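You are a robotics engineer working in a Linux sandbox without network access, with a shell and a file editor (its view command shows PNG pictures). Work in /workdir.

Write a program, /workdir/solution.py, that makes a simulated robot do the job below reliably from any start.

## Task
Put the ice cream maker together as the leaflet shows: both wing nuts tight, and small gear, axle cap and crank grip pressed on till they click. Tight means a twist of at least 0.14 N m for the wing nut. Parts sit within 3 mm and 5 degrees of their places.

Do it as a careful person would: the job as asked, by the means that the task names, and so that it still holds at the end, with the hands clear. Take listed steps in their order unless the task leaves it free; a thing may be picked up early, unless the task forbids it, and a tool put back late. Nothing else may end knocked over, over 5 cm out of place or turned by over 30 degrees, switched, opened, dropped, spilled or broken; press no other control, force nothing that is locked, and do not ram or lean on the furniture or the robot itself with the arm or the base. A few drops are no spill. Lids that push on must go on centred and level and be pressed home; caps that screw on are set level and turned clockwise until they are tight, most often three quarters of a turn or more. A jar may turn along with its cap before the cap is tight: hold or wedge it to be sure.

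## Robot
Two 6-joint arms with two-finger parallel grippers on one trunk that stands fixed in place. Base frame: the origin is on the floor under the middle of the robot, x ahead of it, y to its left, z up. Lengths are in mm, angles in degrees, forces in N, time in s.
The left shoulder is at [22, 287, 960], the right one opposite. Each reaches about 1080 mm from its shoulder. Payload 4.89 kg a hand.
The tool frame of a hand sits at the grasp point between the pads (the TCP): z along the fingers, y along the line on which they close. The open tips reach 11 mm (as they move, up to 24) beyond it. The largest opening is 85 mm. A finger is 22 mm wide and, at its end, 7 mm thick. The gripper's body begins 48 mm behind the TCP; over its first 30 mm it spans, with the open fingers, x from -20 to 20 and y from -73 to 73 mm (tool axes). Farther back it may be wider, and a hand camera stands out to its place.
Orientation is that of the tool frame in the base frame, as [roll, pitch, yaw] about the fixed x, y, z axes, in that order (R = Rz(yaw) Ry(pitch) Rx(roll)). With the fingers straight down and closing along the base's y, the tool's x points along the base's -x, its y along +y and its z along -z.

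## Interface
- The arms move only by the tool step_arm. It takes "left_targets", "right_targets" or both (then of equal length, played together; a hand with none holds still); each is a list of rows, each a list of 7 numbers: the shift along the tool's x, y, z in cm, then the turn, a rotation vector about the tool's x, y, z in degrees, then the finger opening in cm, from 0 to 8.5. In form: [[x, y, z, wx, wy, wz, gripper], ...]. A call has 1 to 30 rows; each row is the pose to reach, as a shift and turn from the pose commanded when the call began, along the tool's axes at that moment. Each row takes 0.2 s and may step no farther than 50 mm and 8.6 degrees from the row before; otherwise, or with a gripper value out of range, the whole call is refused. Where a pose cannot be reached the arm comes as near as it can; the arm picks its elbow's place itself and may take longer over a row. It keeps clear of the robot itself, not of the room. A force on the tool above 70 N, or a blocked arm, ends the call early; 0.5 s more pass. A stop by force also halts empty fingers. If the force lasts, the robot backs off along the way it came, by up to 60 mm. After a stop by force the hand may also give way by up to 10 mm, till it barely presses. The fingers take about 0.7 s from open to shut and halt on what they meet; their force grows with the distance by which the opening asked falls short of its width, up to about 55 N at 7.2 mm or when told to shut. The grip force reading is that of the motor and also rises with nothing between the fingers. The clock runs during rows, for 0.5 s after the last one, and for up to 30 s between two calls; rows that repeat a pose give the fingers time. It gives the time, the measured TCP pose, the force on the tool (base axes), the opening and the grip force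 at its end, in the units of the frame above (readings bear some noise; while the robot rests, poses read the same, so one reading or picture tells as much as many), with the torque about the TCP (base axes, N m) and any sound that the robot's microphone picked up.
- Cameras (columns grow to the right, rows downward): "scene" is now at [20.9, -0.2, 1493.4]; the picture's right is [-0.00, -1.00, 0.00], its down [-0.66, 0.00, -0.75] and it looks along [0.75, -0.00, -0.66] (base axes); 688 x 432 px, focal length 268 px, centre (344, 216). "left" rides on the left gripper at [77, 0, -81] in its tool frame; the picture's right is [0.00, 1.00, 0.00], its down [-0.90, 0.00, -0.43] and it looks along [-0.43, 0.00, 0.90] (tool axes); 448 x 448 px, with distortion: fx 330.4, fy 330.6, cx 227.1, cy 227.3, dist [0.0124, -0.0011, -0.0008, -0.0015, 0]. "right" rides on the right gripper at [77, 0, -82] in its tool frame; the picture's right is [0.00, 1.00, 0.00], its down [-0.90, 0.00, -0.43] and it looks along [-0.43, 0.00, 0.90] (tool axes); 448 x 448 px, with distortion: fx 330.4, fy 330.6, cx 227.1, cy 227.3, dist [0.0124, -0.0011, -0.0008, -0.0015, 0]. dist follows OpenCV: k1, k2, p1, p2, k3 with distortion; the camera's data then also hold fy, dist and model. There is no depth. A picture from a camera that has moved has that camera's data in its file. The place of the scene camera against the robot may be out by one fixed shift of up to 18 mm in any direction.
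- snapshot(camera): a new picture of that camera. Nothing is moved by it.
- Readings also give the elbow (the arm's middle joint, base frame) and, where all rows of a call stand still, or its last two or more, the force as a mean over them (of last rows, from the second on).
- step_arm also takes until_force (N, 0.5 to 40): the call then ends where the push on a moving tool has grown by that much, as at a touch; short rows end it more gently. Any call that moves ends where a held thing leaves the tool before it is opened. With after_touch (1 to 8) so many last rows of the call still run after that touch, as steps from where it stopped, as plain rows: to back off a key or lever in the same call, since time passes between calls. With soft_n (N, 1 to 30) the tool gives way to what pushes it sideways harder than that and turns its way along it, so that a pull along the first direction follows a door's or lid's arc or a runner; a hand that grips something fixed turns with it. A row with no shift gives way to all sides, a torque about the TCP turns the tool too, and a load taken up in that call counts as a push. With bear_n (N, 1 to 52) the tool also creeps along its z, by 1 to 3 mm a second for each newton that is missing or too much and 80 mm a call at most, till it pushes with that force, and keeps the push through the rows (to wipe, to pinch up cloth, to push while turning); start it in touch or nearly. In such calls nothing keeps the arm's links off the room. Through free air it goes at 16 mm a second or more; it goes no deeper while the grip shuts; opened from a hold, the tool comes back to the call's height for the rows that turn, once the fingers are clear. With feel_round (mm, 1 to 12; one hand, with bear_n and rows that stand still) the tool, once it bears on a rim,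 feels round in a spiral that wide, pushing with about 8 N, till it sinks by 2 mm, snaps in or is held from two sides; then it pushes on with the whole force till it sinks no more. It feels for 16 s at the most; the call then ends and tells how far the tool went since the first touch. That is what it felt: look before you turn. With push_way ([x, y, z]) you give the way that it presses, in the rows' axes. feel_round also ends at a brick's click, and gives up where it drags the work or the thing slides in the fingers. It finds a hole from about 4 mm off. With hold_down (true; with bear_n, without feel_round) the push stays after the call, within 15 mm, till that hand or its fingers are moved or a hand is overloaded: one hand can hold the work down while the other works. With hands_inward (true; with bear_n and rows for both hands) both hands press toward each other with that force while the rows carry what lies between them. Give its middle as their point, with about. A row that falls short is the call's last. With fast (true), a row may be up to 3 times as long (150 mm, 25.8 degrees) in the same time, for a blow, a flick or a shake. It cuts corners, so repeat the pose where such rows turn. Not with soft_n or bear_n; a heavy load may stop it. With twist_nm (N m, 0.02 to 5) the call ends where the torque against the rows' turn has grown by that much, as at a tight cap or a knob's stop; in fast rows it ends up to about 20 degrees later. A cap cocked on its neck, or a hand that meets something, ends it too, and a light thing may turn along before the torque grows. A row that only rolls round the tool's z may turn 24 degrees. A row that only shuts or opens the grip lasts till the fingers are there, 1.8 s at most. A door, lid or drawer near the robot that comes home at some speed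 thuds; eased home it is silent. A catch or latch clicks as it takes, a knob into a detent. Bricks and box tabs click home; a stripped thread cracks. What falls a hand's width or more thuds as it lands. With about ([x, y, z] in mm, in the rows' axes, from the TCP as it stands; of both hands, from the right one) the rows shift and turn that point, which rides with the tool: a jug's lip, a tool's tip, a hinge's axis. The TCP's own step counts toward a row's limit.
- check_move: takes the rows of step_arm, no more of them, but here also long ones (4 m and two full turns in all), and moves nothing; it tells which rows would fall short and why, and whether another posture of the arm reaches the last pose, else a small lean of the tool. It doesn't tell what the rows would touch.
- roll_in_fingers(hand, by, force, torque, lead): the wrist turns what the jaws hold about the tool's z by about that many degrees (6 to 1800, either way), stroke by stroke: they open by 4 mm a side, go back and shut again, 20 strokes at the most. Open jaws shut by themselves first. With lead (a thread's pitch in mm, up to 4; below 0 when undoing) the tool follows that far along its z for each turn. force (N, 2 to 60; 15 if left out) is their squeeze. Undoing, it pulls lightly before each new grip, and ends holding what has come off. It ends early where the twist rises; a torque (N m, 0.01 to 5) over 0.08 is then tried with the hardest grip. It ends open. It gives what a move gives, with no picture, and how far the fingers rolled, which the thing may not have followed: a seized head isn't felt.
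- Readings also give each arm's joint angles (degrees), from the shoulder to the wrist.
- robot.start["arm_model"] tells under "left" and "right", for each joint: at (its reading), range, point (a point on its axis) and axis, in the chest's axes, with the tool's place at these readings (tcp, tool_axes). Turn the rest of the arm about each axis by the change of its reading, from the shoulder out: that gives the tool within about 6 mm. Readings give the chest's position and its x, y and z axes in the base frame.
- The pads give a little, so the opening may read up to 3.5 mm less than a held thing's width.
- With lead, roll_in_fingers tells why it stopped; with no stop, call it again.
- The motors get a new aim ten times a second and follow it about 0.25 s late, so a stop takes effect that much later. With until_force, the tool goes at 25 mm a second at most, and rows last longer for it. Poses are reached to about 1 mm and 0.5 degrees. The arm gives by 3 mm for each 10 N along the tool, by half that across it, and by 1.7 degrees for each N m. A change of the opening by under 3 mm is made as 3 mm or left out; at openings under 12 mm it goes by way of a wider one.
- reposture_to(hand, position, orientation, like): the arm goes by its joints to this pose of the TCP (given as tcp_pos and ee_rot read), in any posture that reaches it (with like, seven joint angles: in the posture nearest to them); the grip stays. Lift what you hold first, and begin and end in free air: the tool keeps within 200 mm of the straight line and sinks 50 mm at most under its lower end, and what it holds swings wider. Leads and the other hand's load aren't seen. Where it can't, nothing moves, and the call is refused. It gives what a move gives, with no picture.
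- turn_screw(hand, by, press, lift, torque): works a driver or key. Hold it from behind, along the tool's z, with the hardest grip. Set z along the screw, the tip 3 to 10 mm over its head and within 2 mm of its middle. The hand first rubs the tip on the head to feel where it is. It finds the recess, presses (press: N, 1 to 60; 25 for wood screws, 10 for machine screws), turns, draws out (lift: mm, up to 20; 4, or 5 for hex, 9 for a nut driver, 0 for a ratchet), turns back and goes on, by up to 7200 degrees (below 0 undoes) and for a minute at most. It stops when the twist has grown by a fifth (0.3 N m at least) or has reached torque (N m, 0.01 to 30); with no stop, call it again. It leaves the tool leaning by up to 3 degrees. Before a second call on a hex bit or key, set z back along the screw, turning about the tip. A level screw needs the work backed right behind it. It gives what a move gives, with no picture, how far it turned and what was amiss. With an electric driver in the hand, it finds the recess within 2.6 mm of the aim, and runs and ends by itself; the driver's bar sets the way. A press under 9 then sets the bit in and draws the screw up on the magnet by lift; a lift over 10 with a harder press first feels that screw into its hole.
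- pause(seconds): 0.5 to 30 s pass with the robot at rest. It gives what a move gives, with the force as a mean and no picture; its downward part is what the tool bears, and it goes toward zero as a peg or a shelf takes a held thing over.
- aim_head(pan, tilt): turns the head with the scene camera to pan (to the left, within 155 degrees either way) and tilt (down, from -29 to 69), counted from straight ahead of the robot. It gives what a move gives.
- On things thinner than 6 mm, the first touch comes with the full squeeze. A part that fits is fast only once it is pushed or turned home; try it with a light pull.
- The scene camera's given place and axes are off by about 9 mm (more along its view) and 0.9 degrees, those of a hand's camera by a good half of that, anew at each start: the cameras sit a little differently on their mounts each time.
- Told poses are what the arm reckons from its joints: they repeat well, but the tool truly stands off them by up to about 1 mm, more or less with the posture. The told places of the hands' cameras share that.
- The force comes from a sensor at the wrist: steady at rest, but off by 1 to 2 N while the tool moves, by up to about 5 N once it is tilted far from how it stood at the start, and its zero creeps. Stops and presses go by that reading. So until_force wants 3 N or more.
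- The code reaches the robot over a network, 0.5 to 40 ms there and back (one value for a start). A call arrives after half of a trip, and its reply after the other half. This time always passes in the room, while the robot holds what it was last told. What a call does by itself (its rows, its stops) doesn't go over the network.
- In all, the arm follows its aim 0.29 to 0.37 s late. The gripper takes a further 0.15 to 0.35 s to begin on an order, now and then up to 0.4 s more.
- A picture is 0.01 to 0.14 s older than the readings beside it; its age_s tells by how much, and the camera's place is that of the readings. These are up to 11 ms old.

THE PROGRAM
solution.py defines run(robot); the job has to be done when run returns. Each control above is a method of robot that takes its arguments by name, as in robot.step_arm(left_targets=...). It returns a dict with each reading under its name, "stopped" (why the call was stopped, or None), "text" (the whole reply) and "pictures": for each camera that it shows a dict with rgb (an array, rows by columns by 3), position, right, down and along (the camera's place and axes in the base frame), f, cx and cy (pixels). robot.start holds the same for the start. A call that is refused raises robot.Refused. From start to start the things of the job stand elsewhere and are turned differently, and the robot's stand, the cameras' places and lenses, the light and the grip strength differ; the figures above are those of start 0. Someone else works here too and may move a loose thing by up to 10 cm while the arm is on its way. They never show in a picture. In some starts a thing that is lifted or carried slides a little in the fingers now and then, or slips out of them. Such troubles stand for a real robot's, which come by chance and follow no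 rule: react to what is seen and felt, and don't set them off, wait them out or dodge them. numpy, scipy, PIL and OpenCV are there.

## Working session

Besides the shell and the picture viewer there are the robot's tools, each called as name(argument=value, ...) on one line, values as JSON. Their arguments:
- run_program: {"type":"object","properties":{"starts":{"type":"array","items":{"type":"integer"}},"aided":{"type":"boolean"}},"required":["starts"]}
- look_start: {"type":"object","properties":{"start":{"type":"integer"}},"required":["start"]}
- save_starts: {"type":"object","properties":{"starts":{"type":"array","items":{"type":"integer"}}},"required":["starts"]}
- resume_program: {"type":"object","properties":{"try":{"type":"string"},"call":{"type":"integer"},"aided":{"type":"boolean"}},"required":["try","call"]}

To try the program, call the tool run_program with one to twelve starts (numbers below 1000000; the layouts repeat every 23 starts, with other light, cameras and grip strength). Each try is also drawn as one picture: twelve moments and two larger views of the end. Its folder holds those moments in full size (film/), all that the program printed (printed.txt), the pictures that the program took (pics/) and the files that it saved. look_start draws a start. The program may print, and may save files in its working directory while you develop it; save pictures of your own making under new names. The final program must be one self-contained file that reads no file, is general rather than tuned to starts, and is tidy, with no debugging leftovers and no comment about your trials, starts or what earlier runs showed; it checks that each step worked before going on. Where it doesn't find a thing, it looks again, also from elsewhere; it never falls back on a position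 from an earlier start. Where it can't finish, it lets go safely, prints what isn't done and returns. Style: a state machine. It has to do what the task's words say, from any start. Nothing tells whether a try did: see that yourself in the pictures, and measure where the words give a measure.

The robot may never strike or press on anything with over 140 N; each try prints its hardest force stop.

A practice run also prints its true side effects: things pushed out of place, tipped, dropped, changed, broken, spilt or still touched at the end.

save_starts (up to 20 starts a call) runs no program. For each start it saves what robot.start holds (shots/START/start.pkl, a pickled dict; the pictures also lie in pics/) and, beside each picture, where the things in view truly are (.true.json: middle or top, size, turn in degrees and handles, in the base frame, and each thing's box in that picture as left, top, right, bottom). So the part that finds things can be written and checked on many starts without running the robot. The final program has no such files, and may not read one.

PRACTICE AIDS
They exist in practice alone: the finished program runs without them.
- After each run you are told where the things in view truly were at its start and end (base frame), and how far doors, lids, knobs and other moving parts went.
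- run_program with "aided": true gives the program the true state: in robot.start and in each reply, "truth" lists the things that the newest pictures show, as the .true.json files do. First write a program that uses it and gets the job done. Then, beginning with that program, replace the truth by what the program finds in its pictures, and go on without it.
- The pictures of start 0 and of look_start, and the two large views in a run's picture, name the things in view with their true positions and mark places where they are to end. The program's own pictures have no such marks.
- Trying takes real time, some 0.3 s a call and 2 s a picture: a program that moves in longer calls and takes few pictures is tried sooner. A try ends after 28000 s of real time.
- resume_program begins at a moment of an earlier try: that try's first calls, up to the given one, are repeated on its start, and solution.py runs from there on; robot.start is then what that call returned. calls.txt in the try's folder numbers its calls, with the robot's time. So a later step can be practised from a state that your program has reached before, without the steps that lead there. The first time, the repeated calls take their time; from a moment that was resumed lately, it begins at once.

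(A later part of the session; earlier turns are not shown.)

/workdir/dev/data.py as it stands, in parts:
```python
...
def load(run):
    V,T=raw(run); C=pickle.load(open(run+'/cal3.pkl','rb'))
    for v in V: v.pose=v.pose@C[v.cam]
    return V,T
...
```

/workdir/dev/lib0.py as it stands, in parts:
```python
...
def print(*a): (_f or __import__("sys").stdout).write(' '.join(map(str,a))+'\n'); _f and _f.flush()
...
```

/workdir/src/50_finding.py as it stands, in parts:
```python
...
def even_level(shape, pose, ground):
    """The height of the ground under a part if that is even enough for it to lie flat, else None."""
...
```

```bash
cd /workdir && cat src/50_finding.py; cat dev/ns.py dev/data.py dev/t_find.py dev/mock.py dev/collect.py
```

```text
# ---------------------------------------------------------------- finding things

BOARD_TOP, CELL = 759.0, 2.0
FOUND = 0.5


class Relief:
    """The heights of the table and of what stands on it, on a grid about the board."""

    def __init__(self, corner, heights):
        self.corner, self.heights = corner, heights

    def cells(self, points):
        cells = np.rint((np.asarray(points)[..., :2] - self.corner) / CELL).astype(int)
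        return tuple(np.clip(cells[..., k], 0, self.heights.shape[k] - 1) for k in (0, 1))

    def under(self, points):
        return self.heights[self.cells(points)]

    def with_points(self, *clouds):
        heights = self.heights.copy()
        for points in clouds:
            np.maximum.at(heights, self.cells(points), points[:, 2].astype(np.float32))
        return Relief(self.corner, heights)

    def grown(self, margin):
        disc = cv2.getStructuringElement(cv2.MORPH_ELLIPSE, (2 * round(margin / CELL) + 1,) * 2)
        return Relief(self.corner, cv2.dilate(self.heights, disc))


def bare_ground(board):
    """The relief of the table with the board and its holders."""
    table = np.full((int(800 / CELL), int(1400 / CELL)), board[2, 3] - BOARD_HEIGHT, np.float32)
    return Relief(board[:2, 3] - (400, 700), table).with_points(apply(board, lattice((149, 419, 0), 1)),
                                                                apply(board, HOLDERS.skin()))


def spot_board(view):
    """Roughly where the board's middle lies in a head picture, and how much of the mat shows there."""
    x, y = np.meshgrid(np.arange(400, 1250, 10.0), np.arange(-800, 800, 10.0), indexing='ij')
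    ground = np.stack([x, y, np.full(x.shape, BOARD_TOP)], -1)
    colours = np.maximum(view.sample(view.project(ground)[0]), 0) + 10
    red, green, blue = np.moveaxis(np.log(colours / (view.rgb.mean((0, 1)) + 10)), -1, 0)
    mat = ((green - red > 0.05) & (green - blue < 0.2)).astype(np.float32)
    inner, outer = (cv2.boxFilter(mat, -1, size, normalize=False) for size in ((83, 29), (91, 37)))
    best = np.unravel_index(np.argmax(2 * inner - outer), mat.shape)
    return ground[best], inner[best] / (83 * 29)


def sort_colours(view, board):
    """For each known colour, how likely each pixel has it; the mat in the picture sets the balance."""
    logs = np.log(view.smooth + 8)
    pixels = view.project(apply(board, lattice((130, 400, 0), 10)))[0]
    samples = look_up(logs, pixels[None])[0, view.inside(pixels)]
    green = samples[:, 1] - samples[:, 0] - abs(samples[:, 1] - samples[:, 2] - 0.15) / 2
    if len(samples) > 30:
        samples = samples[(green > np.percentile(green, 80) - 0.1) & (green < np.percentile(green, 80) + 0.05)]
        logs = logs - np.median(samples, axis=0)
    else:
        logs = logs - np.median(logs, axis=(0, 1)) + COLOURS['wood'][0] @ np.array([[1, 0, 0], [0, 0, 1], [1, 1, 1]])
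    tones = (logs @ np.array([[1, 0, 0], [-1, -1, 1], [0, 1, 0]])).astype(np.float32)
    odds = {name: (1 + np.sum(((tones - np.float32(middle)) / np.float32(spread)) ** 2, axis=-1) / 5) ** -4
            / np.float32(np.prod(spread)) for name, (middle, spread) in COLOURS.items()}
    total = sum(odds.values()) + 0.2
    return {name: (255 * chance / total).astype(np.uint8) for name, chance in odds.items()}


def likeness(view, kind):
    return sum(view.colours[name].astype(np.float32) for name in kind.colours) / 255


def in_sight(view, points):
    seen = view.inside(view.project(points)[0])
    seen[seen] = ~view.hidden(points[seen], view.blockers)
    return seen


def cover(kind, pose, views, shifts):
    """How much of a part would show its colours after each of many small shifts."""
    points = apply(pose, kind.shape.middle + 0.88 * (kind.shape.skin(36) - kind.shape.middle))
    total, seen = np.zeros(len(shifts)), 10
    for view in views:
        shown = points[in_sight(view, points)]
        if len(shown):
            pixels = view.project(shown[:, None] + shifts)[0]
            total = total + sum(look_up(view.colours[name], pixels).sum(axis=0) for name in kind.colours) / 255
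            seen += len(shown)
    return total / seen


def hints(kind, views, ground, relief, centre, reach, count):
    """The spots about a centre that look most like a kind of part."""
    x, y = np.meshgrid(*(middle + np.arange(-r, r, CELL) for middle, r in zip(centre, reach)), indexing='ij')
    grid = np.stack([x, y, 0 * x], -1)
    grid[..., 2] = cv2.blur(ground.under(grid), (5, 5)) + kind.level
    colour, corners, seen = np.zeros((3, *x.shape), np.float32)
    for view in views:
        pixels, coarse = view.project(grid)[0], grid[::4, ::4]
        sight = in_sight(view, coarse.reshape(-1, 3)).reshape(coarse.shape[:2]).repeat(4, 0).repeat(4, 1)
        sight = sight[:len(x), :len(x[0])] * view.inside(pixels)
        xx, xy, yy = np.moveaxis(cv2.GaussianBlur(view.lines, (0, 0), 6), -1, 0)
        corners += sight * look_up(np.minimum(xx + yy - np.hypot(xx - yy, 2 * xy), 0.2), pixels)
        colour += sight * look_up(likeness(view, kind), pixels)
        seen += sight
    free = cv2.dilate(relief.under(grid) - ground.under(grid), np.ones((5, 5))) < 1
    colour, corners, size = colour / (seen + 0.3), corners / (seen + 0.3), kind.shape.radius / CELL
    inner, outer = (cv2.GaussianBlur(colour, (0, 0), share * size) for share in (0.45, 1.2))
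    score = (inner - 0.7 * outer) * cv2.GaussianBlur(corners * free, (0, 0), 0.45 * size) * free
    spots, least = [], 0.15 * score.max()
    while len(spots) < count and score.max() > least:
        spots.append(grid[np.unravel_index(np.argmax(score), score.shape)])
        score[np.linalg.norm(grid - spots[-1], axis=-1) < 1.1 * kind.shape.radius] = 0
    return spots


def headings(kind, rest, step):
    """A rest of a kind of part under all headings that look different."""
    period = kind.period if abs(rest[2, 2]) > 0.99 else 360
    return [turn(UP, yaw) @ rest for yaw in np.linspace(0, period, max(round(period / step), 1), endpoint=False)]


def resting(shape, rotation, spot, level):
    """The pose of a turned shape with its middle over a spot and its lowest point on a level."""
    middle = rotation @ shape.skin(200).mean(axis=0)
    return frame((spot[0] - middle[0], spot[1] - middle[1], level - (shape.vertices @ rotation[2]).min()), rotation)


def facing_views(views, spot, count):
    """The nearest views that show a spot."""
    shown = [view for view in views if in_sight(view, spot + lattice((8, 8, 0), 8)).mean() > 0.4]
    return sorted(shown, key=lambda view: np.linalg.norm(view.eye - spot))[:count]


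def merit(kind, pose, views):
    return agreement(kind.shape, pose, views) + 0.4 * cover(kind, pose, views, np.zeros((1, 3)))[0]


def even_level(shape, pose, ground):
    """The height of the ground under a part if that is even enough for it to lie flat, else None."""
    skin = apply(pose, shape.skin(300))
    middle = skin.mean(axis=0)
    level = ground.under(middle + 1.1 * (skin - middle)).max()
    foot = skin[skin[:, 2] < skin[:, 2].min() + 3]
    support = middle + 0.4 * (foot - middle) if np.linalg.norm(foot.mean(axis=0)[:2] - middle[:2]) < 3 else skin
    return level if ground.under(support).min() > level - 1 else None


def settle_on(kind, pose, views, ground):
    """Fits a loose part's pose to the edges, and gives its merit; on even ground it keeps to its rest."""
    shape = kind.shape
    level, reaches = even_level(shape, pose, ground), (8, 6, 4, 3, 2, 2) if shape.radius > 60 else (5, 4, 3, 2, 2)
    if level is None:
        pose = fit(shape, pose, views, (6, 6, 4, *[500 / shape.radius] * 3), reaches[:2] + reaches)
    else:
        turns = (0.2, 0.2, 10) if abs(pose[2, 2]) > 0.99 else (10, 1, 10)
        pose = shifted(pose, UP * (level - apply(pose, shape.vertices)[:, 2].min()))
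        pose = fit(shape, pose, views, (6, 6, 0.2, *turns), reaches, turn(UP, heading(pose[:3, 2])))
    return merit(kind, pose, views), pose


def match(kind, spot, views, ground):
    """The merit and the pose of the best fit of a kind of part near a spot."""
    shape = kind.shape
    around = lattice((shape.radius, shape.radius, 0), CELL) * 0.8
    heights = ground.under(spot + around)
    low, rise = heights.min(), min(np.ptp(heights), 17)
    slope = np.linalg.lstsq(around, np.minimum(heights - low, rise), rcond=None)[0]
    leans = [np.eye(3)] + [swing(UP, UP - 1.3 * slope)] * bool(np.linalg.norm(slope) > 0.05)
    reach = np.clip(0.4 * shape.radius, 6, 30)
    shifts = np.vstack([lattice((reach, reach, 0), max(reach / 9, 1.2)) + UP * lift
                        for lift in np.linspace(0, rise, int(rise / 3) + 1)])
    guesses = []
    for rest, lean in itertools.product(kind.rests, leans):
        tries = []
        for rotation in headings(kind, rest, np.clip(240 / shape.radius, 4, 15)):
            pose = resting(shape, lean @ rotation, spot, low)
            scores = slide(shape, pose, views, shifts) + 0.5 * cover(kind, pose, views, shifts)
            tries.append((scores.max(), shifted(pose, shifts[np.argmax(scores)])))
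        guesses += [pose for _, pose in sorted(tries, key=first, reverse=True)[:2 + 4 // len(kind.rests)]]
    if kind.period == 360:
        guesses += [pose @ frame(rotation=turn(UP, 180)) for pose in guesses[:3]]
    best = max((settle_on(kind, pose, views, ground) for pose in guesses), key=first)
    for size in (220, 150) * (best[0] > 0.45 and even_level(shape, best[1], ground) is None):
        jolts = [turned(best[1], turn((*axis, spin), size / shape.radius), apply(best[1], shape.middle))
                 for axis, spin in zip(circle(1, 8), (0.4, -0.4) * 4)]
        best = max([best, *(settle_on(kind, pose, views, ground) for pose in jolts)], key=first)
    return best


def find_board(views, rough):
    shifts = lattice((70, 50, 0), 2)
    scores = np.concatenate([slide(BOARD, rough, views, some, 80) for some in np.array_split(shifts, 4)])
    return fit(BOARD, shifted(rough, shifts[np.argmax(scores)]), views, (5, 5, 0.3, 0.02, 0.02, 2), count=300)


class Thing:
    """A part, with its pose where that is known, and its pose in the tool's frame while it is held."""

    def __init__(self, kind):
        self.kind, self.shape, self.skin = kind, kind.shape, kind.shape.skin()
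        self.pose, self.held, self.built_in = None, None, False

    @property
    def middle(self):
        return apply(self.pose, self.shape.middle)


class Scene:
    """What is known of the table: the board and the things on it."""

    def __init__(self, board):
        self.board, self.ground = board, bare_ground(board)
        self.things = [Thing(kind) for kind in [*KINDS.values(), KINDS['nut']]]
        self.tub = self.things[0]

    def others(self, *but):
        return [thing for thing in self.things if thing.pose is not None and thing not in but]

    def relief(self, *but):
        return self.ground.with_points(*[apply(thing.pose, thing.skin) for thing in self.others(*but)])

    def prepare(self, views, *but):
        """Sorts the views' colours and tells them what may hide the given things."""
        for view in views:
            view.colours = view.colours or sort_colours(view, self.board)
            view.blockers = [*view.hand, (HOLDERS, self.board), *[(t.shape, t.pose) for t in self.others(*but)]]

    def matches(self, kind, views, centre, reach):
        spots = hints(kind, views, self.ground, self.relief(), centre, reach, 5 if kind.shape.radius < 30 else 2)
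        if kind.name == 'dasher':
            spots.append(apply(self.board, DASHER_STAND) + UP * kind.level)
        shown = [(spot, facing_views(views, spot, 4)) for spot in spots]
        return [match(kind, spot, facing, self.ground) for spot, facing in shown if facing]

    def search(self, views, centre, reach):
        """Looks for the missing things, large ones first; the best fits have the first choice."""
        for large in (True, False, False):
            self.prepare(views)
            missing = [thing for thing in self.things
                       if thing.pose is None and thing.held is None and (thing.shape.radius > 30) == large]
            kinds = {thing.kind.name: thing.kind for thing in missing}.values()
            offers = [(*found, kind) for kind in kinds for found in self.matches(kind, views, centre, reach)]
            for score, pose, kind in sorted(offers, key=first, reverse=True):
                middle = apply(pose, kind.shape.middle)
                taken = any(np.linalg.norm(thing.middle - middle) < 16 for thing in self.others())
                takers = [thing for thing in missing if thing.kind is kind and thing.pose is None]
                if score > FOUND and takers and not taken:
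                    takers[0].pose = pose
                    log('found', kind.name, round(score, 2), describe(takers[0]))  #DEV
"""exec this: loads the program's pieces (with DEV lines) into the namespace."""
import sys,glob,pickle,time,os,json
sys.path.insert(0,'/workdir/dev')
for _f in sorted(glob.glob('/workdir/src/*.py')): exec(compile(open(_f).read(),_f,'exec'))
from mont import mont
np.set_printoptions(suppress=True,precision=2,linewidth=160)
def log(*a): print(*a)
"""exec after ns.py: access to the collected survey runs."""
RUNS=sorted(glob.glob('/workdir/runs/01[789]_start*'),key=lambda r:int(r.split('start')[-1])%23); RUNS=[r for k,r in enumerate(RUNS) if k==0 or (int(r.split('start')[-1])-int(RUNS[k-1].split('start')[-1]))%23]
def raw(run):
    S=pickle.load(open(run+'/shots.pkl','rb')); V=[]
    for s in S:
        v=View(s,told_pose(s),s['tool'],[(fingers(s['width']),s['tool'])]); v.cam=s['cam']; v.tag=s['tag']; v.tool=s['tool']; V.append(v)
    T={}
    for s in S:
        for t in s['truth'] or []:
            k=t['name'].split()[-1]
            if k=='nut': k=([k for k in T if 'nut' in k and np.linalg.norm(np.subtract(T[k]['centre'],t['centre']))<25]+['nut%d'%sum('nut' in k for k in T)])[0]
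            T[k]=t
    return V,T
def load(run):
    V,T=raw(run); C=pickle.load(open(run+'/cal3.pkl','rb'))
    for v in V: v.pose=v.pose@C[v.cam]
    return V,T
def draw(v,items,size=300,pad=8):
    P=[v.outline(sh,po,900)[1] for sh,po in items]; P=np.vstack(P)
    if not len(P): return np.zeros((size,size,3),np.uint8)
    c=(P.min(0)+P.max(0))/2; r=(P.max(0)-P.min(0)).max()/2+pad; sc=size/2/r
    M=np.array([[-sc,0,size/2+sc*c[0]],[0,-sc,size/2+sc*c[1]]])
    im=cv2.warpAffine(np.ascontiguousarray(v.picture['rgb'][...,::-1]),M,(size,size),flags=cv2.INTER_CUBIC)
    for p in P@M[:,:2].T+M[:,2]: cv2.circle(im,tuple(np.round(p).astype(int)),1 if sc>4 else 0,(255,0,255),-1)
    return im
def ortho(V,c,half,z,res=0.25):
    g=np.arange(-half,half,res); X,Y=np.meshgrid(c[0]-g,c[1]-g,indexing='ij'); P=np.stack([X,Y,X*0+z],-1); A=[]
    for v in V:
        px,_=v.project(P); a=v.sample(px); a[~v.inside(px)]=np.nan
        if np.isfinite(a).mean()>.5: A.append(a)
    im=np.nan_to_num(np.nanmedian(A,0)).clip(0,255).astype(np.uint8)[...,::-1].copy()
    for k in range(-half//10*10,half,10):
        i=int((half-k)/res)
        if 0<=i<len(im): im[i,::4]=(255,0,255) if k else (255,0,0); im[::4,i]=(255,0,255) if k else (255,0,0)
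    return im
exec(open('/workdir/dev/ns.py').read()); exec(open('/workdir/dev/data.py').read())
cv2.setNumThreads(1)
for i in map(int,sys.argv[1:]):
    V,T=load(RUNS[i]); C=[v for v in V if v.tag!='survey']; V=[v for v in V if v.tag=='survey']; tub=np.array(T['tub']['centre']); t0=time.time()
    true=np.array([tub[0]-50,tub[1],759]); scene=Scene(find_board(V,frame(true+(25,-12,0))))
    L=[]; log=lambda *a: L.append(a)
    scene.search(V,scene.board[:3,3],(230,480)); out=[]
    for th in scene.things:
        name=th.kind.name
        if th.pose is None: out.append('MISSING '+name); continue
        k,t=min(((k,t) for k,t in T.items() if k.rstrip('012')==name),key=lambda kt:np.linalg.norm(th.middle-kt[1]['centre']))
        cl=[v for v in C if name in v.tag and v.inside(v.project(th.middle)[0],190)]
        if len(cl)>1:
            scene.prepare(cl,th); old=describe(th); m,th.pose=match(th.kind,th.middle,cl,scene.ground)
            if name in('nut',): out.append('  (%s close %.2f %s true tilt %d)'%(name,m,describe(th)[-32:],t['tilt']))
        e=th.middle-t['centre']; dy=wrap(heading(th.pose[:3,0])-t['yaw']-(0 if name=='nut' else 90),th.kind.period or 1)
        if np.linalg.norm(e)>2.5 or abs(tilt_of(th.pose)-t['tilt'])>5 or abs(dy)>5: out.append('BAD %s %s tilt %.0f/%d yaw %.0f'%(name,e.round(1),tilt_of(th.pose),t['tilt'],dy))
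    print(i,round(time.time()-t0),'min',min((a[2],a[1]) for a in L),*out,flush=True)
    pickle.dump((scene.board,[t.pose for t in scene.things]),open(RUNS[i]+'/scene.pkl','wb'))
"""Kinematics-only stand-in for dry runs."""
import sys,pickle,copy,runpy,os,numpy as np
sys.path.insert(0,'/workdir/dev')
from scipy.spatial.transform import Rotation as Rot
from lib0 import ik,rpy
from truth import truth
class Mock:
    class Refused(Exception): pass
    def __init__(s,n):
        s.start=pickle.load(open(f'/workdir/shots/{n}/start.pkl','rb')); s.start['truth']=truth(n); s.st=dict(s.start); s.n=0
    def reply(s): s.n+=1; r=dict(s.st); r['pictures']={}; return r
    def step_arm(s,left_targets=None,right_targets=None,**kw):
        for h,rows in (('left',left_targets),('right',right_targets)):
            if rows is None: continue
            assert 1<=len(rows)<=30
            p0=np.array(s.st[h+'_tcp_pos']); R0=rpy(s.st[h+'_ee_rot']); pp,RR=p0,R0
            for r in rows:
                p=p0+R0@np.array(r[:3])*10; R=R0@Rot.from_rotvec(r[3:6],degrees=True).as_matrix()
                w=Rot.from_matrix(RR.T@R).as_rotvec(degrees=True)
                assert kw.get("fast") or np.linalg.norm(p-pp)<=50.01 and (np.linalg.norm(w)<=8.6 or (np.hypot(*w[:2])<1e-3 and abs(w[2])<=24)) and 0<=r[6]<=8.5,(r,w)
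                q=ik(h,p,R)
                if q is None or abs(q[5])>175: print('MOCK unreachable',h,p.round(),q)
                pp,RR=p,R
            s.st[h+'_tcp_pos']=list(p.round(1).tolist()); s.st[h+'_ee_rot']=Rot.from_matrix(R).as_euler('xyz',degrees=True).round(1).tolist(); s.st[h+'_width']=r[6]*10
            s.st['time']=round(s.st['time']+.2*len(rows)+.5,1)
        return s.reply()
    def snapshot(s,camera): s.n+=1; return {'stopped':None,'text':'','pictures':{camera:s.start['pictures'][camera]},'truth':s.start['truth']}
    def __getattr__(s,k): return lambda **kw: s.reply()
if __name__=='__main__':
    m=Mock(int(sys.argv[1])); os.makedirs('/tmp/mock',exist_ok=True); os.chdir('/tmp/mock')
    runpy.run_path('/workdir/solution.py')['run'](m); print('calls',m.n,'time',m.st['time'])
import pickle
SURVEY=[(35,10,340,-15,44),(75,90,370,-55,28),(-85,110,350,-10,15),(85,260,380,5,36),(-85,290,360,45,18),(55,400,360,-40,25),(-55,410,350,-5,12)]
def spot_board(view):
    x, y = np.meshgrid(np.arange(400, 1250, 10.0), np.arange(-800, 800, 10.0), indexing='ij')
    ground = np.stack([x, y, np.full(x.shape, 759)], -1)
    colours = np.maximum(view.sample(view.project(ground)[0]), 0) + 10
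    red, green, blue = np.moveaxis(np.log(colours / (view.rgb.mean((0, 1)) + 10)), -1, 0)
    mat = ((green - red > 0.05) & (green - blue < 0.2)).astype(np.float32)
    inner, outer = (cv2.boxFilter(mat, -1, size, normalize=False) for size in ((83, 29), (91, 37)))
    best = np.unravel_index(np.argmax(2 * inner - outer), mat.shape)
    return ground[best], inner[best] / (83 * 29)
class Spy:
    def __init__(s,r): s.r=r; s.start=r.start; s.truth=None
    def step_arm(s,**k): return s.r.step_arm(**k)
    def snapshot(s,**k):
        o=s.r.snapshot(**k); s.truth=o.get('truth'); return o
def run(robot):
    spy=Spy(robot); L=Link(spy); A={h:Arm(L,h) for h in('left','right')}; S=[]
    def go(a,T):
        p=a.pose; path=[]; hi=max(p[2,3],T[2,3],950)
        u=shifted(p,UP*(hi-p[2,3])) if p[2,3]<940 else p; v=shifted(T,UP*(hi-T[2,3])) if T[2,3]<940 else T
        arc=a.arc(u,v)
        if arc is None: return False
        a.follow((a.line(p,u) if u is not p else [])+arc+(a.line(v,T) if v is not T else [])+[T]*2); return True
    def shot(a,tag):
        v=a.photograph(); S.append(dict(v.picture,cam=a.name,tag=tag,tool=a.pose,width=a.width,truth=spy.truth))
    try:
        for h in ('right','left') if False else ('left','right'):
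            a=A[h]; s=a.side
            if h=='left': go(A['right'],frame((560,-420,1030),DOWNWARD))
            p=robot.start['pictures']['scene']; mid=spot_board(View(p,told_pose(p)))[0]
            for x,y,d,az,lean in SURVEY:
                P=a.watching(mid+(x,s*y,0),d,s*az,lean)
                while not np.isfinite(a.strain(P)): P=shifted(P,(-15,0,0))
                go(a,P); shot(a,'survey')
            T={}
            for q in S:
                for t in q['truth'] or []:
                    k=t['name'] if 'nut' not in t['name'] else ([k for k in T if 'nut' in k and np.linalg.norm(np.subtract(T[k]['centre'],t['centre']))<25]+['nut%d'%len(T)])[0]
                    T[k]=t
            tall=[(t['centre'],r) for k,t in T.items() for n,r in(('tub',190),('dasher',130),('cream can',140)) if n in k]
            for k,t in T.items():
                if not((h=='left' and ('nut' in k or (t.get('tilt',0)>5 and k.endswith(('bush','cover','spacer'))))) or (h=='right' and ('grip' in k or (t.get('tilt',0)>5 and k.endswith(('small gear','bridge')))))): continue
                c=np.array(t['centre'],float); az0=heading(c-a.base)
                for daz,lean in((-35,28),(35,32)):
                    for d in (200+80*('bridge' in k),320):
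                        P=a.watching(c,d,az0+daz,lean)
                        if np.isfinite(a.strain(P)) and (d>300 or all(np.linalg.norm(P[:2,3]-q[:2])>r for q,r in tall)):
                            if go(a,P): shot(a,k)
                            break
            if h=='left': go(a,frame((560,420,1030),DOWNWARD))
    finally:
        pickle.dump(S,open('shots.pkl','wb'))
```

```bash
cd /workdir && python3 - <<'E'
s=open('src/50_finding.py').read()
s=s.replace("""    for size in (220, 150) * (best[0] > 0.45 and even_level(shape, best[1], ground) is None):
""","""    if best[0] < 0.45 or even_level(shape, best[1], ground) is not None:
        return best
    for size in (220, 150):
""")
open('src/50_finding.py','w').write(s)
E
(OMP_NUM_THREADS=1 python3 dev/t_find.py $(seq 0 2 22) > /tmp/f0.txt 2>&1 &) ; (OMP_NUM_THREADS=1 python3 dev/t_find.py $(seq 1 2 22) > /tmp/f1.txt 2>&1 &) ; cat dev/x0.py dev/lib0.py; ls runs; ls start0/pics
```

```text
def tip(w): return 24-13*((w-10)/75)**2
def tcp(c,R,w,d,ox=0): return np.array(c,float)-R[:,2]*(tip(w)-d)-R[:,0]*ox
def tr(b,name,k=0): return [t for t in b.last['truth'] if name in t['name']][k]
def down(b,h,dist,step=2,f=5,tag='down',**kw):
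    return b.shift(h,[0,0,-dist],step=step,until_force=f,tag=tag,**kw)
def pick(b,h,c,R,w,d,opening,ox=0,high=1000,g=0):
    p=tcp(c,R,w,d,ox); b.verbose=False; b.move(h,[p[0],p[1],high],R,g=opening,settle=0); b.move(h,p+[0,0,25],R,settle=0); b.move(h,p,R); b.verbose=True; b.grip(h,g)
    return p
def seen(b,h,name,tag=''):
    b.snap(h,tag or name); b.truth(name)
def near(b,name,p): return min([t for t in b.last['truth'] if name in t['name']],key=lambda t:np.linalg.norm(np.array(t['centre'])-p))
def fork(b,h,st,y,z,slow_after,hold=None):
    s=SIDE[h]; end=-85 if h=='right' else -125
    y=end+40+(y-end-40)%180
    b.verbose=False; b.move(h,[*st,z+50],tool(y,0),g=44); b.move(h,[*st,z],tool(y,0)); b.verbose=True
    for k in range(18):
        tot=y-end if k==0 else 190; m=int(np.ceil(tot/(23.9 if k<slow_after else 9.6)))
        b.rows(h,[[0]*6+[1.7]]+[[0,0,0,0,0,tot*(i+1)/m,1.7] for i in range(m)],twist_nm=0.1); b.rep(h,'fork')
        stop=b.last['stopped']
        if stop or k%4==1: seen(b,h,'nut'); b.truth('tub')
        if stop: return True
        b.rows(h,[[0,0,0,0,0,0,4.4]]+[[0,0,0,0,0,-190*(i+1)/8,4.4] for i in range(8)])
import numpy as np, cv2, pickle, time
from scipy.spatial.transform import Rotation as Rot
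def rpy(r): return Rot.from_euler('xyz',r,degrees=True).as_matrix()
def Rz(a): return Rot.from_euler('z',a,degrees=True).as_matrix()
def Ry(a): return Rot.from_euler('y',a,degrees=True).as_matrix()
def Rx(a): return Rot.from_euler('x',a,degrees=True).as_matrix()
def unit(v): return np.asarray(v,float)/np.linalg.norm(v)
DOWN=np.diag([-1.,1,-1]); UP=np.array([0,0,1.])
SIDE={'left':1,'right':-1}
def ik(h,p,R):
    s=SIDE[h]; z=R[:,2]; W=np.asarray(p)-242*z-np.array([60,420*s,960])
    r=np.hypot(W[0],W[1])
    az=np.arctan2(W[1],W[0])+s*np.arcsin(min(1,134/r))
    u=np.array([np.cos(az),np.sin(az),0]); n=np.array([-u[1],u[0],0])
    w=unit(np.cross(z,n)); V=W-100*w; a,b=V@u,V[2]
    c=(a*a+b*b-425**2-392**2)/(2*425*392)
    if abs(c)>1: return None
    e=np.arccos(c); sh=np.arctan2(a,b)-np.arctan2(392*np.sin(e),425+392*c)
    x=-R[:,0]; roll=np.arctan2(np.cross(w,x)@-z,w@x)
    return np.degrees([-s*az,sh,e,sh+e+np.arctan2(w[2],w@u),np.pi/2+s*np.arcsin(z@n),s*roll])
def fk(h,q):
    s=SIDE[h]; az,sh,e,w1,w2,roll=np.radians(q); az=-s*az
    u=np.array([np.cos(az),np.sin(az),0]); n=np.array([-u[1],u[0],0])
    el=w1-sh-e; w=np.cos(el)*u+np.sin(el)*UP; b=s*(w2-np.pi/2)
    z=np.cos(b)*np.cross(n,w)*-1*-1+np.sin(b)*n
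    x=-(np.cos(s*roll)*w+np.sin(s*roll)*np.cross(-z,w))
    p=np.array([60,420*s,960])-s*134*n+425*(np.sin(sh)*u+np.cos(sh)*UP)+392*(np.sin(sh+e)*u+np.cos(sh+e)*UP)+100*w+242*z
    return p,np.c_[x,np.cross(z,x),z]
def tool(yaw=0,tilt=0): return Rz(yaw)@Ry(-tilt)@DOWN
_f=open('log.txt','w') if __name__!='lib0' else None
def print(*a): (_f or __import__("sys").stdout).write(' '.join(map(str,a))+'\n'); _f and _f.flush()
class B:
    def __init__(s,robot):
        s.r=robot; s.last=robot.start; s.g={h:min(85,robot.start[h+'_width']) for h in SIDE}; s.shots=[]; s.verbose=True
    def pose(s,h): return np.array(s.last[h+'_tcp_pos'],float),rpy(s.last[h+'_ee_rot'])
    def rows(s,h,rows,**kw):
        s.last=s.r.step_arm(**{h+'_targets':[[float(x) for x in r] for r in rows]},**kw); return s.last
    def rep(s,h,tag=''):
        L=s.last; extra=[l for l in L['text'].split('\n') if not l.startswith(('left_','right_','chest','head','time','left joints','right joints','truth','stopped in row'))]
        print(f"[{L['time']}] {tag} p{L[h+'_tcp_pos']} r{L[h+'_ee_rot']} F{L[h+'_wrist_force']} T{L[h+'_ft_torque']} w{L[h+'_width']} gf{L[h+'_gripper_force']} el{L[h+'_joint angles'][3]} {(L['stopped'] or '')[8:75]} {extra or ''}".replace(', ',','))
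    def move(s,h,p,R=None,g=None,step=45,settle=2,tag='move',**kw):
        p=np.array(p,float)
        if g is not None: s.g[h]=g
        p0,R0=s.pose(h)
        if R is None: R=R0
        q0,q1=ik(h,p0,R0),ik(h,p,R)
        ang=np.degrees(Rot.from_matrix(R0.T@R).magnitude())
        if ang>30 and q0 is not None and q1 is not None:
            f=lambda t: fk(h,q0+(q1-q0)*t)[1]
            ang=sum(np.degrees(Rot.from_matrix(f(t).T@f(t+.1)).magnitude()) for t in np.arange(10)/10)*1.15
        else:
            w=Rot.from_matrix(R0.T@R).as_rotvec(); f=lambda t: R0@Rot.from_rotvec(w*t).as_matrix()
        n=max(1,int(np.ceil(max(np.linalg.norm(p-p0)/step,ang/8))))
        path=[(p0+(p-p0)*k/n,f(k/n)) for k in range(1,n+1)]; path+=[path[-1]]*settle
        while path:
            part,path=path[:30],path[30:]
            s.rows(h,[[*(R0.T@(a-p0)/10),*Rot.from_matrix(R0.T@b).as_rotvec(degrees=True),s.g[h]/10] for a,b in part],**kw)
            p0,R0=part[-1]
            if s.last['stopped']: break
        if s.verbose: s.rep(h,tag)
        return s.last
    def fine(s,h,p,R=None):
        v=s.verbose; s.verbose=False
        s.move(h,p,R); s.move(h,p,R,settle=1); s.verbose=v
        if v: s.rep(h,'fine')
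    def shift(s,h,d,step=45,settle=0,tag='shift',**kw):
        p0,R0=s.pose(h); return s.move(h,p0+d,R0,step=step,settle=settle,tag=tag,**kw)
    def grip(s,h,g):
        s.g[h]=g; s.rows(h,[[0]*6+[g/10]]*2); s.rep(h,'grip')
    def snap(s,c,tag=''):
        r=s.r.snapshot(camera=c); s.last["truth"]=r.get("truth")
        d=dict(r['pictures'][c]); d['cam']=c; d['tag']=tag; d['truth']=r.get('truth')
        if c!='scene': d['p'],d['R']=s.pose(c); d['width']=s.last[c+'_width']
        s.shots.append(d); return d
    def save(s,name='shots.pkl'): pickle.dump(s.shots,open(name,'wb'))
    def look(s,h,target,dist,az=0,zen=25,roll=0,tag='',zmin=0):
        R=Rz(az)@Ry(-(zen-25.5))@DOWN
        al=R@np.array([-0.4305,0,0.9026]); R=Rot.from_rotvec(al*np.radians(roll)).as_matrix()@R
        p=np.array(target)-al*dist-R@np.array([77,0,-81.]); q=ik(h,p,R)
        if q is None or q[2]<10 or abs(q[5])>172 or p[2]<zmin: print('skip',tag,az,zen,roll,p.round()); return None
        s.move(h,p,R,settle=4,tag=tag); return s.snap(h,tag)
    def truth(s,name=None):
        for t in s.last.get('truth') or []:
            if name is None or t['name'].endswith(name): print('   truth',t['name'],t['centre'],t['yaw'],t['tilt'],t['foot_top_z'])
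003_start0
004_start4
005_start4
006_start4
007_start27
007_start4
008_start27
009_start27
010_start27
011_start27
012_start27
013_start27
014_start27
015_start27
016_start27
017_start46
017_start48
017_start54
018_start69
018_start70
018_start71
018_start72
018_start74
018_start75
018_start76
018_start77
018_start78
018_start79
018_start82
018_start83
019_start73
019_start80
019_start81
019_start84
019_start85
019_start86
019_start87
019_start88
019_start89
019_start90
019_start91
000_left.json
000_left.png
000_right.json
000_right.png
000_scene.json
000_scene.png
```

View /workdir/start0/pics/000_scene.png

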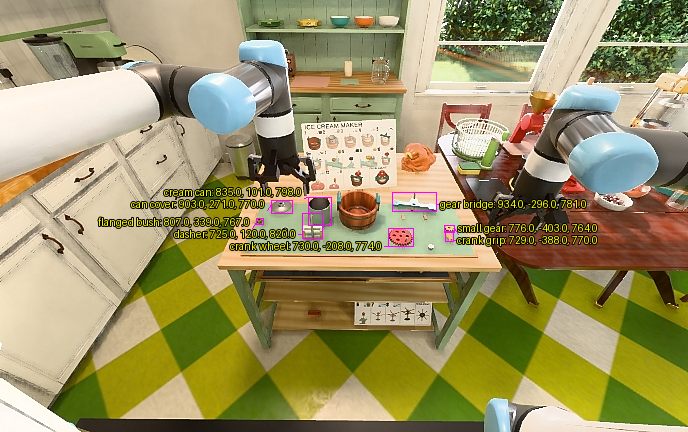

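```bash
cd /workdir && cat /tmp/f0.txt /tmp/f1.txt; python3 - <<'E'
import json,glob
t=json.load(open(glob.glob('shots/0/pics/*scene*.true.json')[0]))
print(t if isinstance(t,dict) and len(str(t))<1500 else str(t)[:1500])
E
ls runs/014_start27 runs/014_start27/* | head -40; grep -n "" runs/014_start27/log.txt | cut -c1-220 | head -30
```

```text
0 68 min (np.float64(0.76), 'tub')   (nut close 0.85 .1] tilt 88.8 yaw 108.6 roll -19 true tilt 90)
2 41 min (np.float64(0.7), 'can')   (nut close 0.78 . ] tilt 90.2 yaw -152.0 roll -0 true tilt 90)   (nut close 0.91 .8] tilt 121.5 yaw -145.9 roll 1 true tilt 121)
4 52 min (np.float64(0.76), 'nut')   (nut close 0.87 .8] tilt 92.8 yaw -145.7 roll -0 true tilt 90)   (nut close 0.77 767.8] tilt 0.0 yaw 131.1 roll 0 true tilt 0)
6 39 min (np.float64(0.72), 'dasher')   (nut close 0.72 .8] tilt 112.8 yaw -94.9 roll -2 true tilt 90) BAD nut [-0.1  0.1  1.8] tilt 113/90 yaw 1
1 55 min (np.float64(0.7), 'tub')   (nut close 0.76 5.9] tilt 90.4 yaw -155.2 roll 1 true tilt 90)   (nut close 0.74 66.6] tilt 90.7 yaw -54.9 roll 0 true tilt 90)
3 47 min (np.float64(0.58), 'bush')   (nut close 0.70 65.7] tilt 89.9 yaw -25.1 roll 1 true tilt 90)   (nut close 0.68 759.4] tilt 3.1 yaw 118.0 roll 3 true tilt 0)
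5 40 min (np.float64(0.74), 'nut')   (nut close 0.87 .9] tilt 90.5 yaw -137.4 roll 21 true tilt 90)   (nut close 0.81 761.6] tilt 20.4 yaw 7.5 roll 19 true tilt 21)
7 47 min (np.float64(0.74), 'wheel')   (nut close 0.80 761.2] tilt 18.9 yaw 7.5 roll 18 true tilt 18)   (nut close 0.75 6.2] tilt 87.0 yaw 121.8 roll -2 true tilt 90)
9 42 min (np.float64(0.69), 'spacer')   (nut close 0.77 66. ] tilt 91.7 yaw -63.0 roll 0 true tilt 90)   (nut close 0.77 .9] tilt 90.2 yaw -171.8 roll -2 true tilt 90)
{'time_s': 0.0, 'things': [{'name': 'cream can', 'centre': [835.0, 101.0, 798.0], 'size': [85.0, 85.0, 78.0], 'yaw': 164.0, 'tilt': 0, 'foot_top_z': [759.0, 837.0], 'box': [308, 197, 331, 225]}, {'name': 'dasher', 'centre': [725.0, 120.0, 820.0], 'size': [73.0, 10.0, 121.0], 'yaw': -90.0, 'tilt': 0, 'foot_top_z': [759.0, 880.0], 'box': [302, 213, 322, 238]}, {'name': 'can cover', 'centre': [903.0, 271.0, 770.0], 'size': [88.0, 88.0, 22.0], 'yaw': 144.0, 'tilt': 0, 'foot_top_z': [759.0, 780.0], 'box': [271, 200, 292, 213]}, {'name': 'gear bridge', 'centre': [934.0, -296.0, 781.0], 'size': [176.0, 97.0, 39.0], 'yaw': -104.0, 'tilt': 14, 'foot_top_z': [746.0, 816.0], 'box': [392, 192, 436, 211]}, {'name': 'flanged bush', 'centre': [807.0, 339.0, 767.0], 'size': [24.0, 24.0, 17.0], 'yaw': -130.0, 'tilt': 0, 'foot_top_z': [759.0, 776.0], 'box': [256, 218, 263, 224]}, {'name': 'wheel spacer', 'centre': [760.0, 231.0, 763.0], 'size': [24.0, 24.0, 9.0], 'yaw': -124.0, 'tilt': 0, 'foot_top_z': [759.0, 768.0]}, {'name': 'crank wheel', 'centre': [730.0, -208.0, 774.0], 'size': [89.0, 89.0, 30.0], 'yaw': 116.0, 'tilt': 0, 'foot_top_z': [759.0, 789.0], 'box': [388, 228, 413, 246]}, {'name': 'wing nut', 'centre': [963.0, 86.0, 757.0], 'size': [33.0, 14.0, 18.0], 'yaw': -134.0, 'tilt': 90, 'foot_top_z':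 [750.0, 764.0]}, {'name': 'wing nut', 'centre': [671.0, 358.0, 766.0], 'size': [33.0, 14.0, 18.0], 'yaw': 107.0, 'tilt': 90, 'foot_top_z': [753.0, 778.0]}, {'name': 'small gear', 'centre': [
runs/014_start27/calls.txt
runs/014_start27/film.png
runs/014_start27/log.txt
runs/014_start27/printed.txt
runs/014_start27/shots.pkl
runs/014_start27/solution.py

runs/014_start27:
calls.txt
film
film.png
log.txt
pics
printed.txt
shots.pkl
solution.py

runs/014_start27/film:
00_246s.png
01_259s.png
02_259s.png
03_274s.png
04_292s.png
05_309s.png
06_309s.png
07_328s.png
08_346s.png
09_369s.png
10_369s.png
11_372s.png

runs/014_start27/pics:
214_left.json
214_left.png
218_left.json
218_left.png
220_left.json
220_left.png
225_left.json
225_left.png
1:[[-0.24 -0.89  0.39]
2: [-0.49 -0.24 -0.84]
3: [ 0.84 -0.39 -0.37]] [-13.39008501  59.0237877   92.91168929 178.41359622  24.7402944
4:  93.74231693]
5:[247.3] move p[770.4,229.5,920.3] r[160.8,-9.0,101.8] F[-0.3,-0.3,-0.1] T[0.04,-0.07,0.0] w9.2 gf55.0 el86.4  
6:[253.5] move p[807.1,234.4,887.1] r[-133.9,-57.4,-116.1] F[-1.6,1.9,1.2] T[0.01,-0.06,0.18] w9.2 gf54.7 el95.4  
7:[255.2] move p[806.9,233.9,794.0] r[-133.4,-57.0,-116.6] F[-1.6,1.9,0.7] T[-0.01,-0.08,0.17] w9.2 gf54.7 el93.2  
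8:   truth wing nut [826.0, 227.0, 777.0] 28.0 22 [766.0, 789.0]
9:[256.9] down p[807.2,233.8,786.3] r[-133.4,-57.0,-116.7] F[-1.4,1.5,1.5] T[0.02,-0.1,0.19] w9.2 gf54.5 el92.8 in row 6 (left hand): the force on the tool changed by as much as w 
10:   truth wing nut [827.0, 227.0, 770.0] 28.0 22 [759.0, 781.0]
11:[258.4] grip p[807.2,233.8,786.3] r[-133.4,-57.0,-116.6] F[-1.6,1.8,0.8] T[-0.01,-0.08,0.16] w15.9 gf0.0 el92.8  
12:[259.2] shift p[796.9,254.7,810.8] r[-133.4,-57.0,-116.6] F[-1.2,1.8,0.3] T[-0.07,-0.11,0.12] w15.9 gf0.1 el96.4  
13:[260.3] shift p[796.9,255.2,881.1] r[-133.5,-57.0,-116.5] F[-1.2,1.4,0.4] T[-0.05,-0.1,0.12] w15.9 gf0.1 el97.9  
14:   truth wing nut [825.0, 231.0, 768.0] 32.0 0 [759.0, 777.0]
15:   truth wing nut [840.0, 74.0, 885.0] -94.0 0 [876.0, 894.0]
16:[264.2] move p[825.2,230.0,880.4] r[180.0,12.0,-147.7] F[-0.3,0.0,0.3] T[0.01,-0.05,-0.01] w25.9 gf0.1 el72.5  
17:[268.7] grip p[821.4,227.6,786.1] r[-180.0,12.0,-147.7] F[0.0,-0.2,0.9] T[0.0,0.0,0.0] w14.1 gf55.0 el76.4  
18:[270.3] move p[820.9,229.0,976.0] r[-179.9,11.9,-148.2] F[-0.1,-0.1,0.0] T[0.0,-0.01,-0.02] w14.1 gf55.0 el66.9  
19:[272.7] move p[836.7,-70.6,964.3] r[179.8,12.0,149.8] F[0.0,0.4,0.3] T[-0.03,0.01,-0.03] w14.1 gf55.0 el28.8  
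20:[274.2] move p[836.3,-70.8,924.6] r[179.9,11.9,150.4] F[-0.1,-0.2,0.9] T[0.06,-0.01,0.01] w14.1 gf54.4 el34.0  
21:   truth wing nut [840.0, -73.0, 906.0] -30.0 0 [897.0, 915.0]
22:[276.6] down p[835.9,-70.9,909.2] r[179.9,11.9,150.4] F[0.1,-0.1,1.3] T[-0.01,-0.02,0.0] w14.1 gf54.8 el35.7 in row 9 (left hand): the force on the tool changed by as much as w 
23:   truth wing nut [840.0, -73.0, 891.0] -30.0 0 [882.0, 900.0]
24:[278.5] grip p[835.9,-70.9,909.2] r[179.9,11.9,150.4] F[-0.2,0.2,1.0] T[-0.01,-0.02,0.01] w30.3 gf0.0 el35.7  
25:[279.6] shift p[835.8,-70.9,968.9] r[179.9,11.9,150.4] F[0.0,-0.1,0.2] T[0.01,-0.04,-0.01] w30.3 gf0.1 el28.1  
26:   truth wing nut [840.0, -73.0, 891.0] -30.0 0 [882.0, 900.0]
27:[282.7] move p[702.1,249.4,999.4] r[-179.8,40.0,109.8] F[-0.7,0.9,1.0] T[-0.01,-0.07,0.05] w0.0 gf44.7 el100.8  
28:[288.6] fork p[839.7,-73.1,907.4] r[179.9,-0.2,95.0] F[-0.8,-1.3,0.8] T[-0.05,-0.02,0.02] w16.6 gf0.5 el40.8  
29:[295.2] fork p[840.1,-73.0,907.8] r[-179.9,-0.2,95.2] F[-1.2,0.3,1.3] T[-0.08,0.04,0.0] w17.0 gf1.2 el40.2  
30:   truth wing nut [840.0, -73.0, 891.0] 125.0 0 [882.0, 900.0]
```

View /workdir/runs/014_start27/film.png

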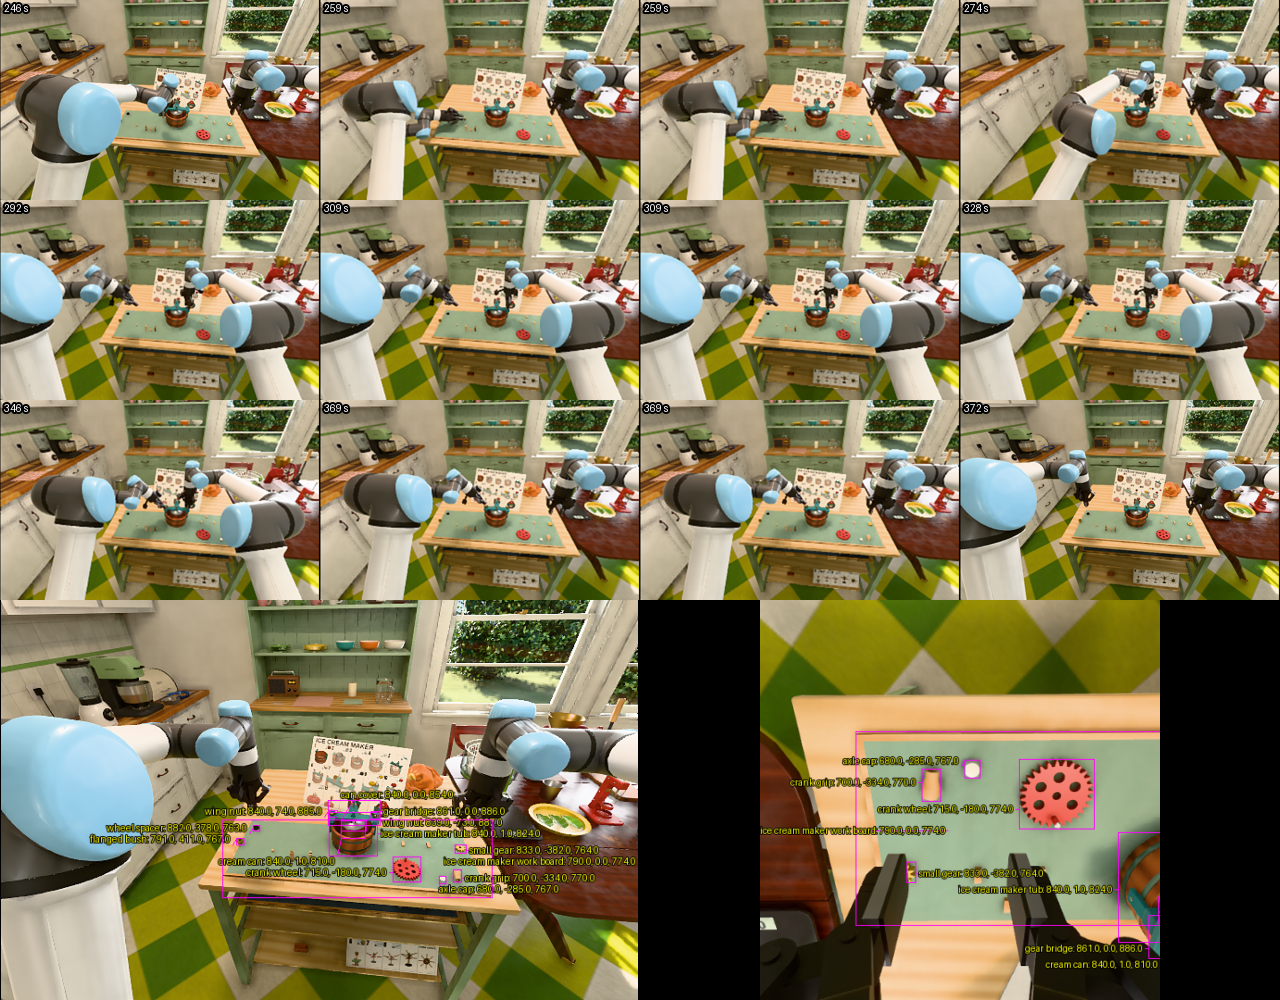

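```bash
cd /workdir && cat /tmp/f0.txt /tmp/f1.txt | sort -n | tail -14 | cut -c1-260; python3 - <<'E'
import pickle
s=pickle.load(open('shots/0/start.pkl','rb'))
print(s['arm_model']['left']['range'], s['arm_model']['left']['at'])
print(s.keys())
E
grep -n "heard" -r runs/01[56]_start27/log.txt | cut -c1-330 | head -5; grep -n "fork\|tight" runs/015_start27/log.txt | cut -c1-200 | tail -8
```

```text
3 47 min (np.float64(0.58), 'bush')   (nut close 0.70 65.7] tilt 89.9 yaw -25.1 roll 1 true tilt 90)   (nut close 0.68 759.4] tilt 3.1 yaw 118.0 roll 3 true tilt 0)
4 52 min (np.float64(0.76), 'nut')   (nut close 0.87 .8] tilt 92.8 yaw -145.7 roll -0 true tilt 90)   (nut close 0.77 767.8] tilt 0.0 yaw 131.1 roll 0 true tilt 0)
5 40 min (np.float64(0.74), 'nut')   (nut close 0.87 .9] tilt 90.5 yaw -137.4 roll 21 true tilt 90)   (nut close 0.81 761.6] tilt 20.4 yaw 7.5 roll 19 true tilt 21)
6 39 min (np.float64(0.72), 'dasher')   (nut close 0.72 .8] tilt 112.8 yaw -94.9 roll -2 true tilt 90) BAD nut [-0.1  0.1  1.8] tilt 113/90 yaw 1
7 47 min (np.float64(0.74), 'wheel')   (nut close 0.80 761.2] tilt 18.9 yaw 7.5 roll 18 true tilt 18)   (nut close 0.75 6.2] tilt 87.0 yaw 121.8 roll -2 true tilt 90)
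8 49 min (np.float64(0.62), 'can')   (nut close 0.77 .1] tilt 89.9 yaw -109.8 roll -3 true tilt 90)   (nut close 0.76 .7] tilt 141.5 yaw -79.5 roll -4 true tilt 145)
9 42 min (np.float64(0.69), 'spacer')   (nut close 0.77 66. ] tilt 91.7 yaw -63.0 roll 0 true tilt 90)   (nut close 0.77 .9] tilt 90.2 yaw -171.8 roll -2 true tilt 90)
10 67 min (np.float64(0.69), 'wheel')   (nut close 0.90 66.4] tilt 89.4 yaw 82.6 roll -1 true tilt 90)   (nut close 0.84 . ] tilt 86.5 yaw -17.1 roll -20 true tilt 86)
11 39 min (np.float64(0.7), 'tub')   (nut close 0.87 765.9] tilt 89.6 yaw -3.3 roll 2 true tilt 90)   (nut close 0.81 66. ] tilt 89.4 yaw 32.8 roll -6 true tilt 90)
12 41 min (np.float64(0.63), 'tub')   (nut close 0.82 5.9] tilt 89.7 yaw 164.6 roll -2 true tilt 90)
13 61 min (np.float64(0.71), 'can') BAD spacer [ 0.8  0.1 -0.4] tilt 6/0 yaw 0   (nut close 0.84 .7] tilt 90.3 yaw -164.8 roll -1 true tilt 90)   (nut close 0.86 5.8] tilt 90.0 yaw 139.6 roll -2 true tilt 90)
14 61 min (np.float64(0.65), 'grip')   (nut close 0.69 765.7] tilt 89.5 yaw 72.0 roll 1 true tilt 90)   (nut close 0.64 .5] tilt 10.5 yaw 144.5 roll -10 true tilt 10)
15 53 min (np.float64(0.76), 'can')   (nut close 0.86 6.3] tilt 91.4 yaw -38.5 roll -2 true tilt 90)   (nut close 0.86 7.2] tilt 91.4 yaw -114.4 roll 1 true tilt 90)
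17 68 min (np.float64(0.72), 'tub')   (nut close 0.81 66.3] tilt 91.5 yaw -94.2 roll 1 true tilt 90) BAD nut [1.  1.1 0.8] tilt 85/90 yaw 1
[[-170.0, 170.0], [-95.0, 112.0], [0.0, 0.0], [2.0, 164.0], [-66.0, 273.0], [-170.0, 170.0], [-175.0, 175.0]] [15.97, 6.63, 0.0, 87.56, 94.25, 89.97, 15.98]
dict_keys(['stopped', 'text', 'time', 'left_tcp_pos', 'left_ee_rot', 'left_wrist_force', 'left_ft_torque', 'left_width', 'left_gripper_force', 'left_joint angles', 'left_elbow', 'right_tcp_pos', 'right_ee_rot', 'right_wrist_force', 'right_ft_torque', 'right_width', 'right_gripper_force', 'right_joint angles', 'right_elbow', 'chest position', 'chest axes', 'head pan, tilt', 'pictures', 'arm_model'])
runs/015_start27/log.txt:52:[475.9] grip p[891.6,2.7,933.2] r[180.0,14.8,165.4] F[-0.4,0.0,1.1] T[0.01,-0.03,0.0] w36.3 gf0.1 el32.6  ['heard: thud']
runs/015_start27/log.txt:65:[501.4] bear40 p[837.4,0.6,909.6] r[179.9,11.2,-179.9] F[-4.0,-2.7,38.0] T[-0.1,-0.18,-0.02] w35.1 gf54.5 el45.5  ['heard: snap']
runs/016_start27/log.txt:25:[513.3] bear45 p[838.6,-0.4,906.0] r[179.5,11.0,179.8] F[-2.9,1.1,37.9] T[-0.12,-0.13,-0.03] w35.1 gf53.2 el45.7  ['heard: snap']
runs/016_start27/log.txt:56:[573.3] bear30 p[892.6,-11.1,924.0] r[-179.8,19.9,-165.7] F[7.1,-4.1,29.0] T[0.09,-0.43,0.0] w17.8 gf54.4 el43.3  ['heard: snap']
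runs/016_start27/log.txt:71:[599.0] feel p[916.1,-10.8,932.0] r[179.7,51.5,-170.5] F[-4.1,1.7,2.2] T[0.1,-0.3,-0.12] w22.6 gf54.8 el63.5 in row 3 (right hand): it sank and bears again,or is held from two ['the right tool went since the first touch: [-0.4,0.8,-0.7]','heard: snap']
1:[382.0] fork p[840.2,-74.2,906.5] r[-179.9,0.1,94.9] F[-0.3,-1.0,0.8] T[0.05,-0.03,0.01] w17.0 gf0.5 el40.4  
2:[387.9] fork p[840.2,-73.5,907.3] r[-179.9,0.0,94.9] F[-1.3,-1.9,0.2] T[-0.03,-0.01,0.02] w17.0 gf0.9 el40.2  
6:[397.5] fork p[839.8,-73.7,907.1] r[179.9,0.2,95.0] F[0.0,0.7,1.3] T[-0.12,0.09,0.01] w17.8 gf0.9 el40.6  
7:[406.4] fork p[840.0,-73.9,906.6] r[180.0,0.2,95.0] F[-0.5,0.2,0.8] T[-0.05,-0.05,0.01] w17.8 gf0.9 el40.4  
8:[413.4] fork p[840.0,-73.7,906.9] r[-179.9,0.0,-149.8] F[-0.1,0.4,0.7] T[-0.05,-0.01,-0.02] w17.8 gf0.1 el40.6 in row 10 (right hand): the torque grew by the amount asked; the co 
15:[420.5] tight0.2 p[839.0,-74.1,907.7] r[-179.8,0.1,-157.5] F[0.4,0.7,0.0] T[-0.1,0.07,0.55] w13.3 gf27.6 el41.0 in row 5 (right hand): the torque grew by the amount asked; the com 
20:[423.6] tight0.3 p[838.9,-74.0,907.5] r[-179.8,0.2,-167.9] F[-0.6,-0.1,0.3] T[-0.01,-0.08,0.34] w18.9 gf12.4 el41.1 in row 9 (right hand): the torque grew by the amount asked; the com 
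25:[427.4] tight0.45 p[838.3,-73.8,907.1] r[-179.8,0.3,-180.0] F[0.2,-1.0,1.0] T[0.13,0.01,0.45] w18.1 gf17.2 el41.3 in row 9 (right hand): the torque grew by the amount asked; the com 
```

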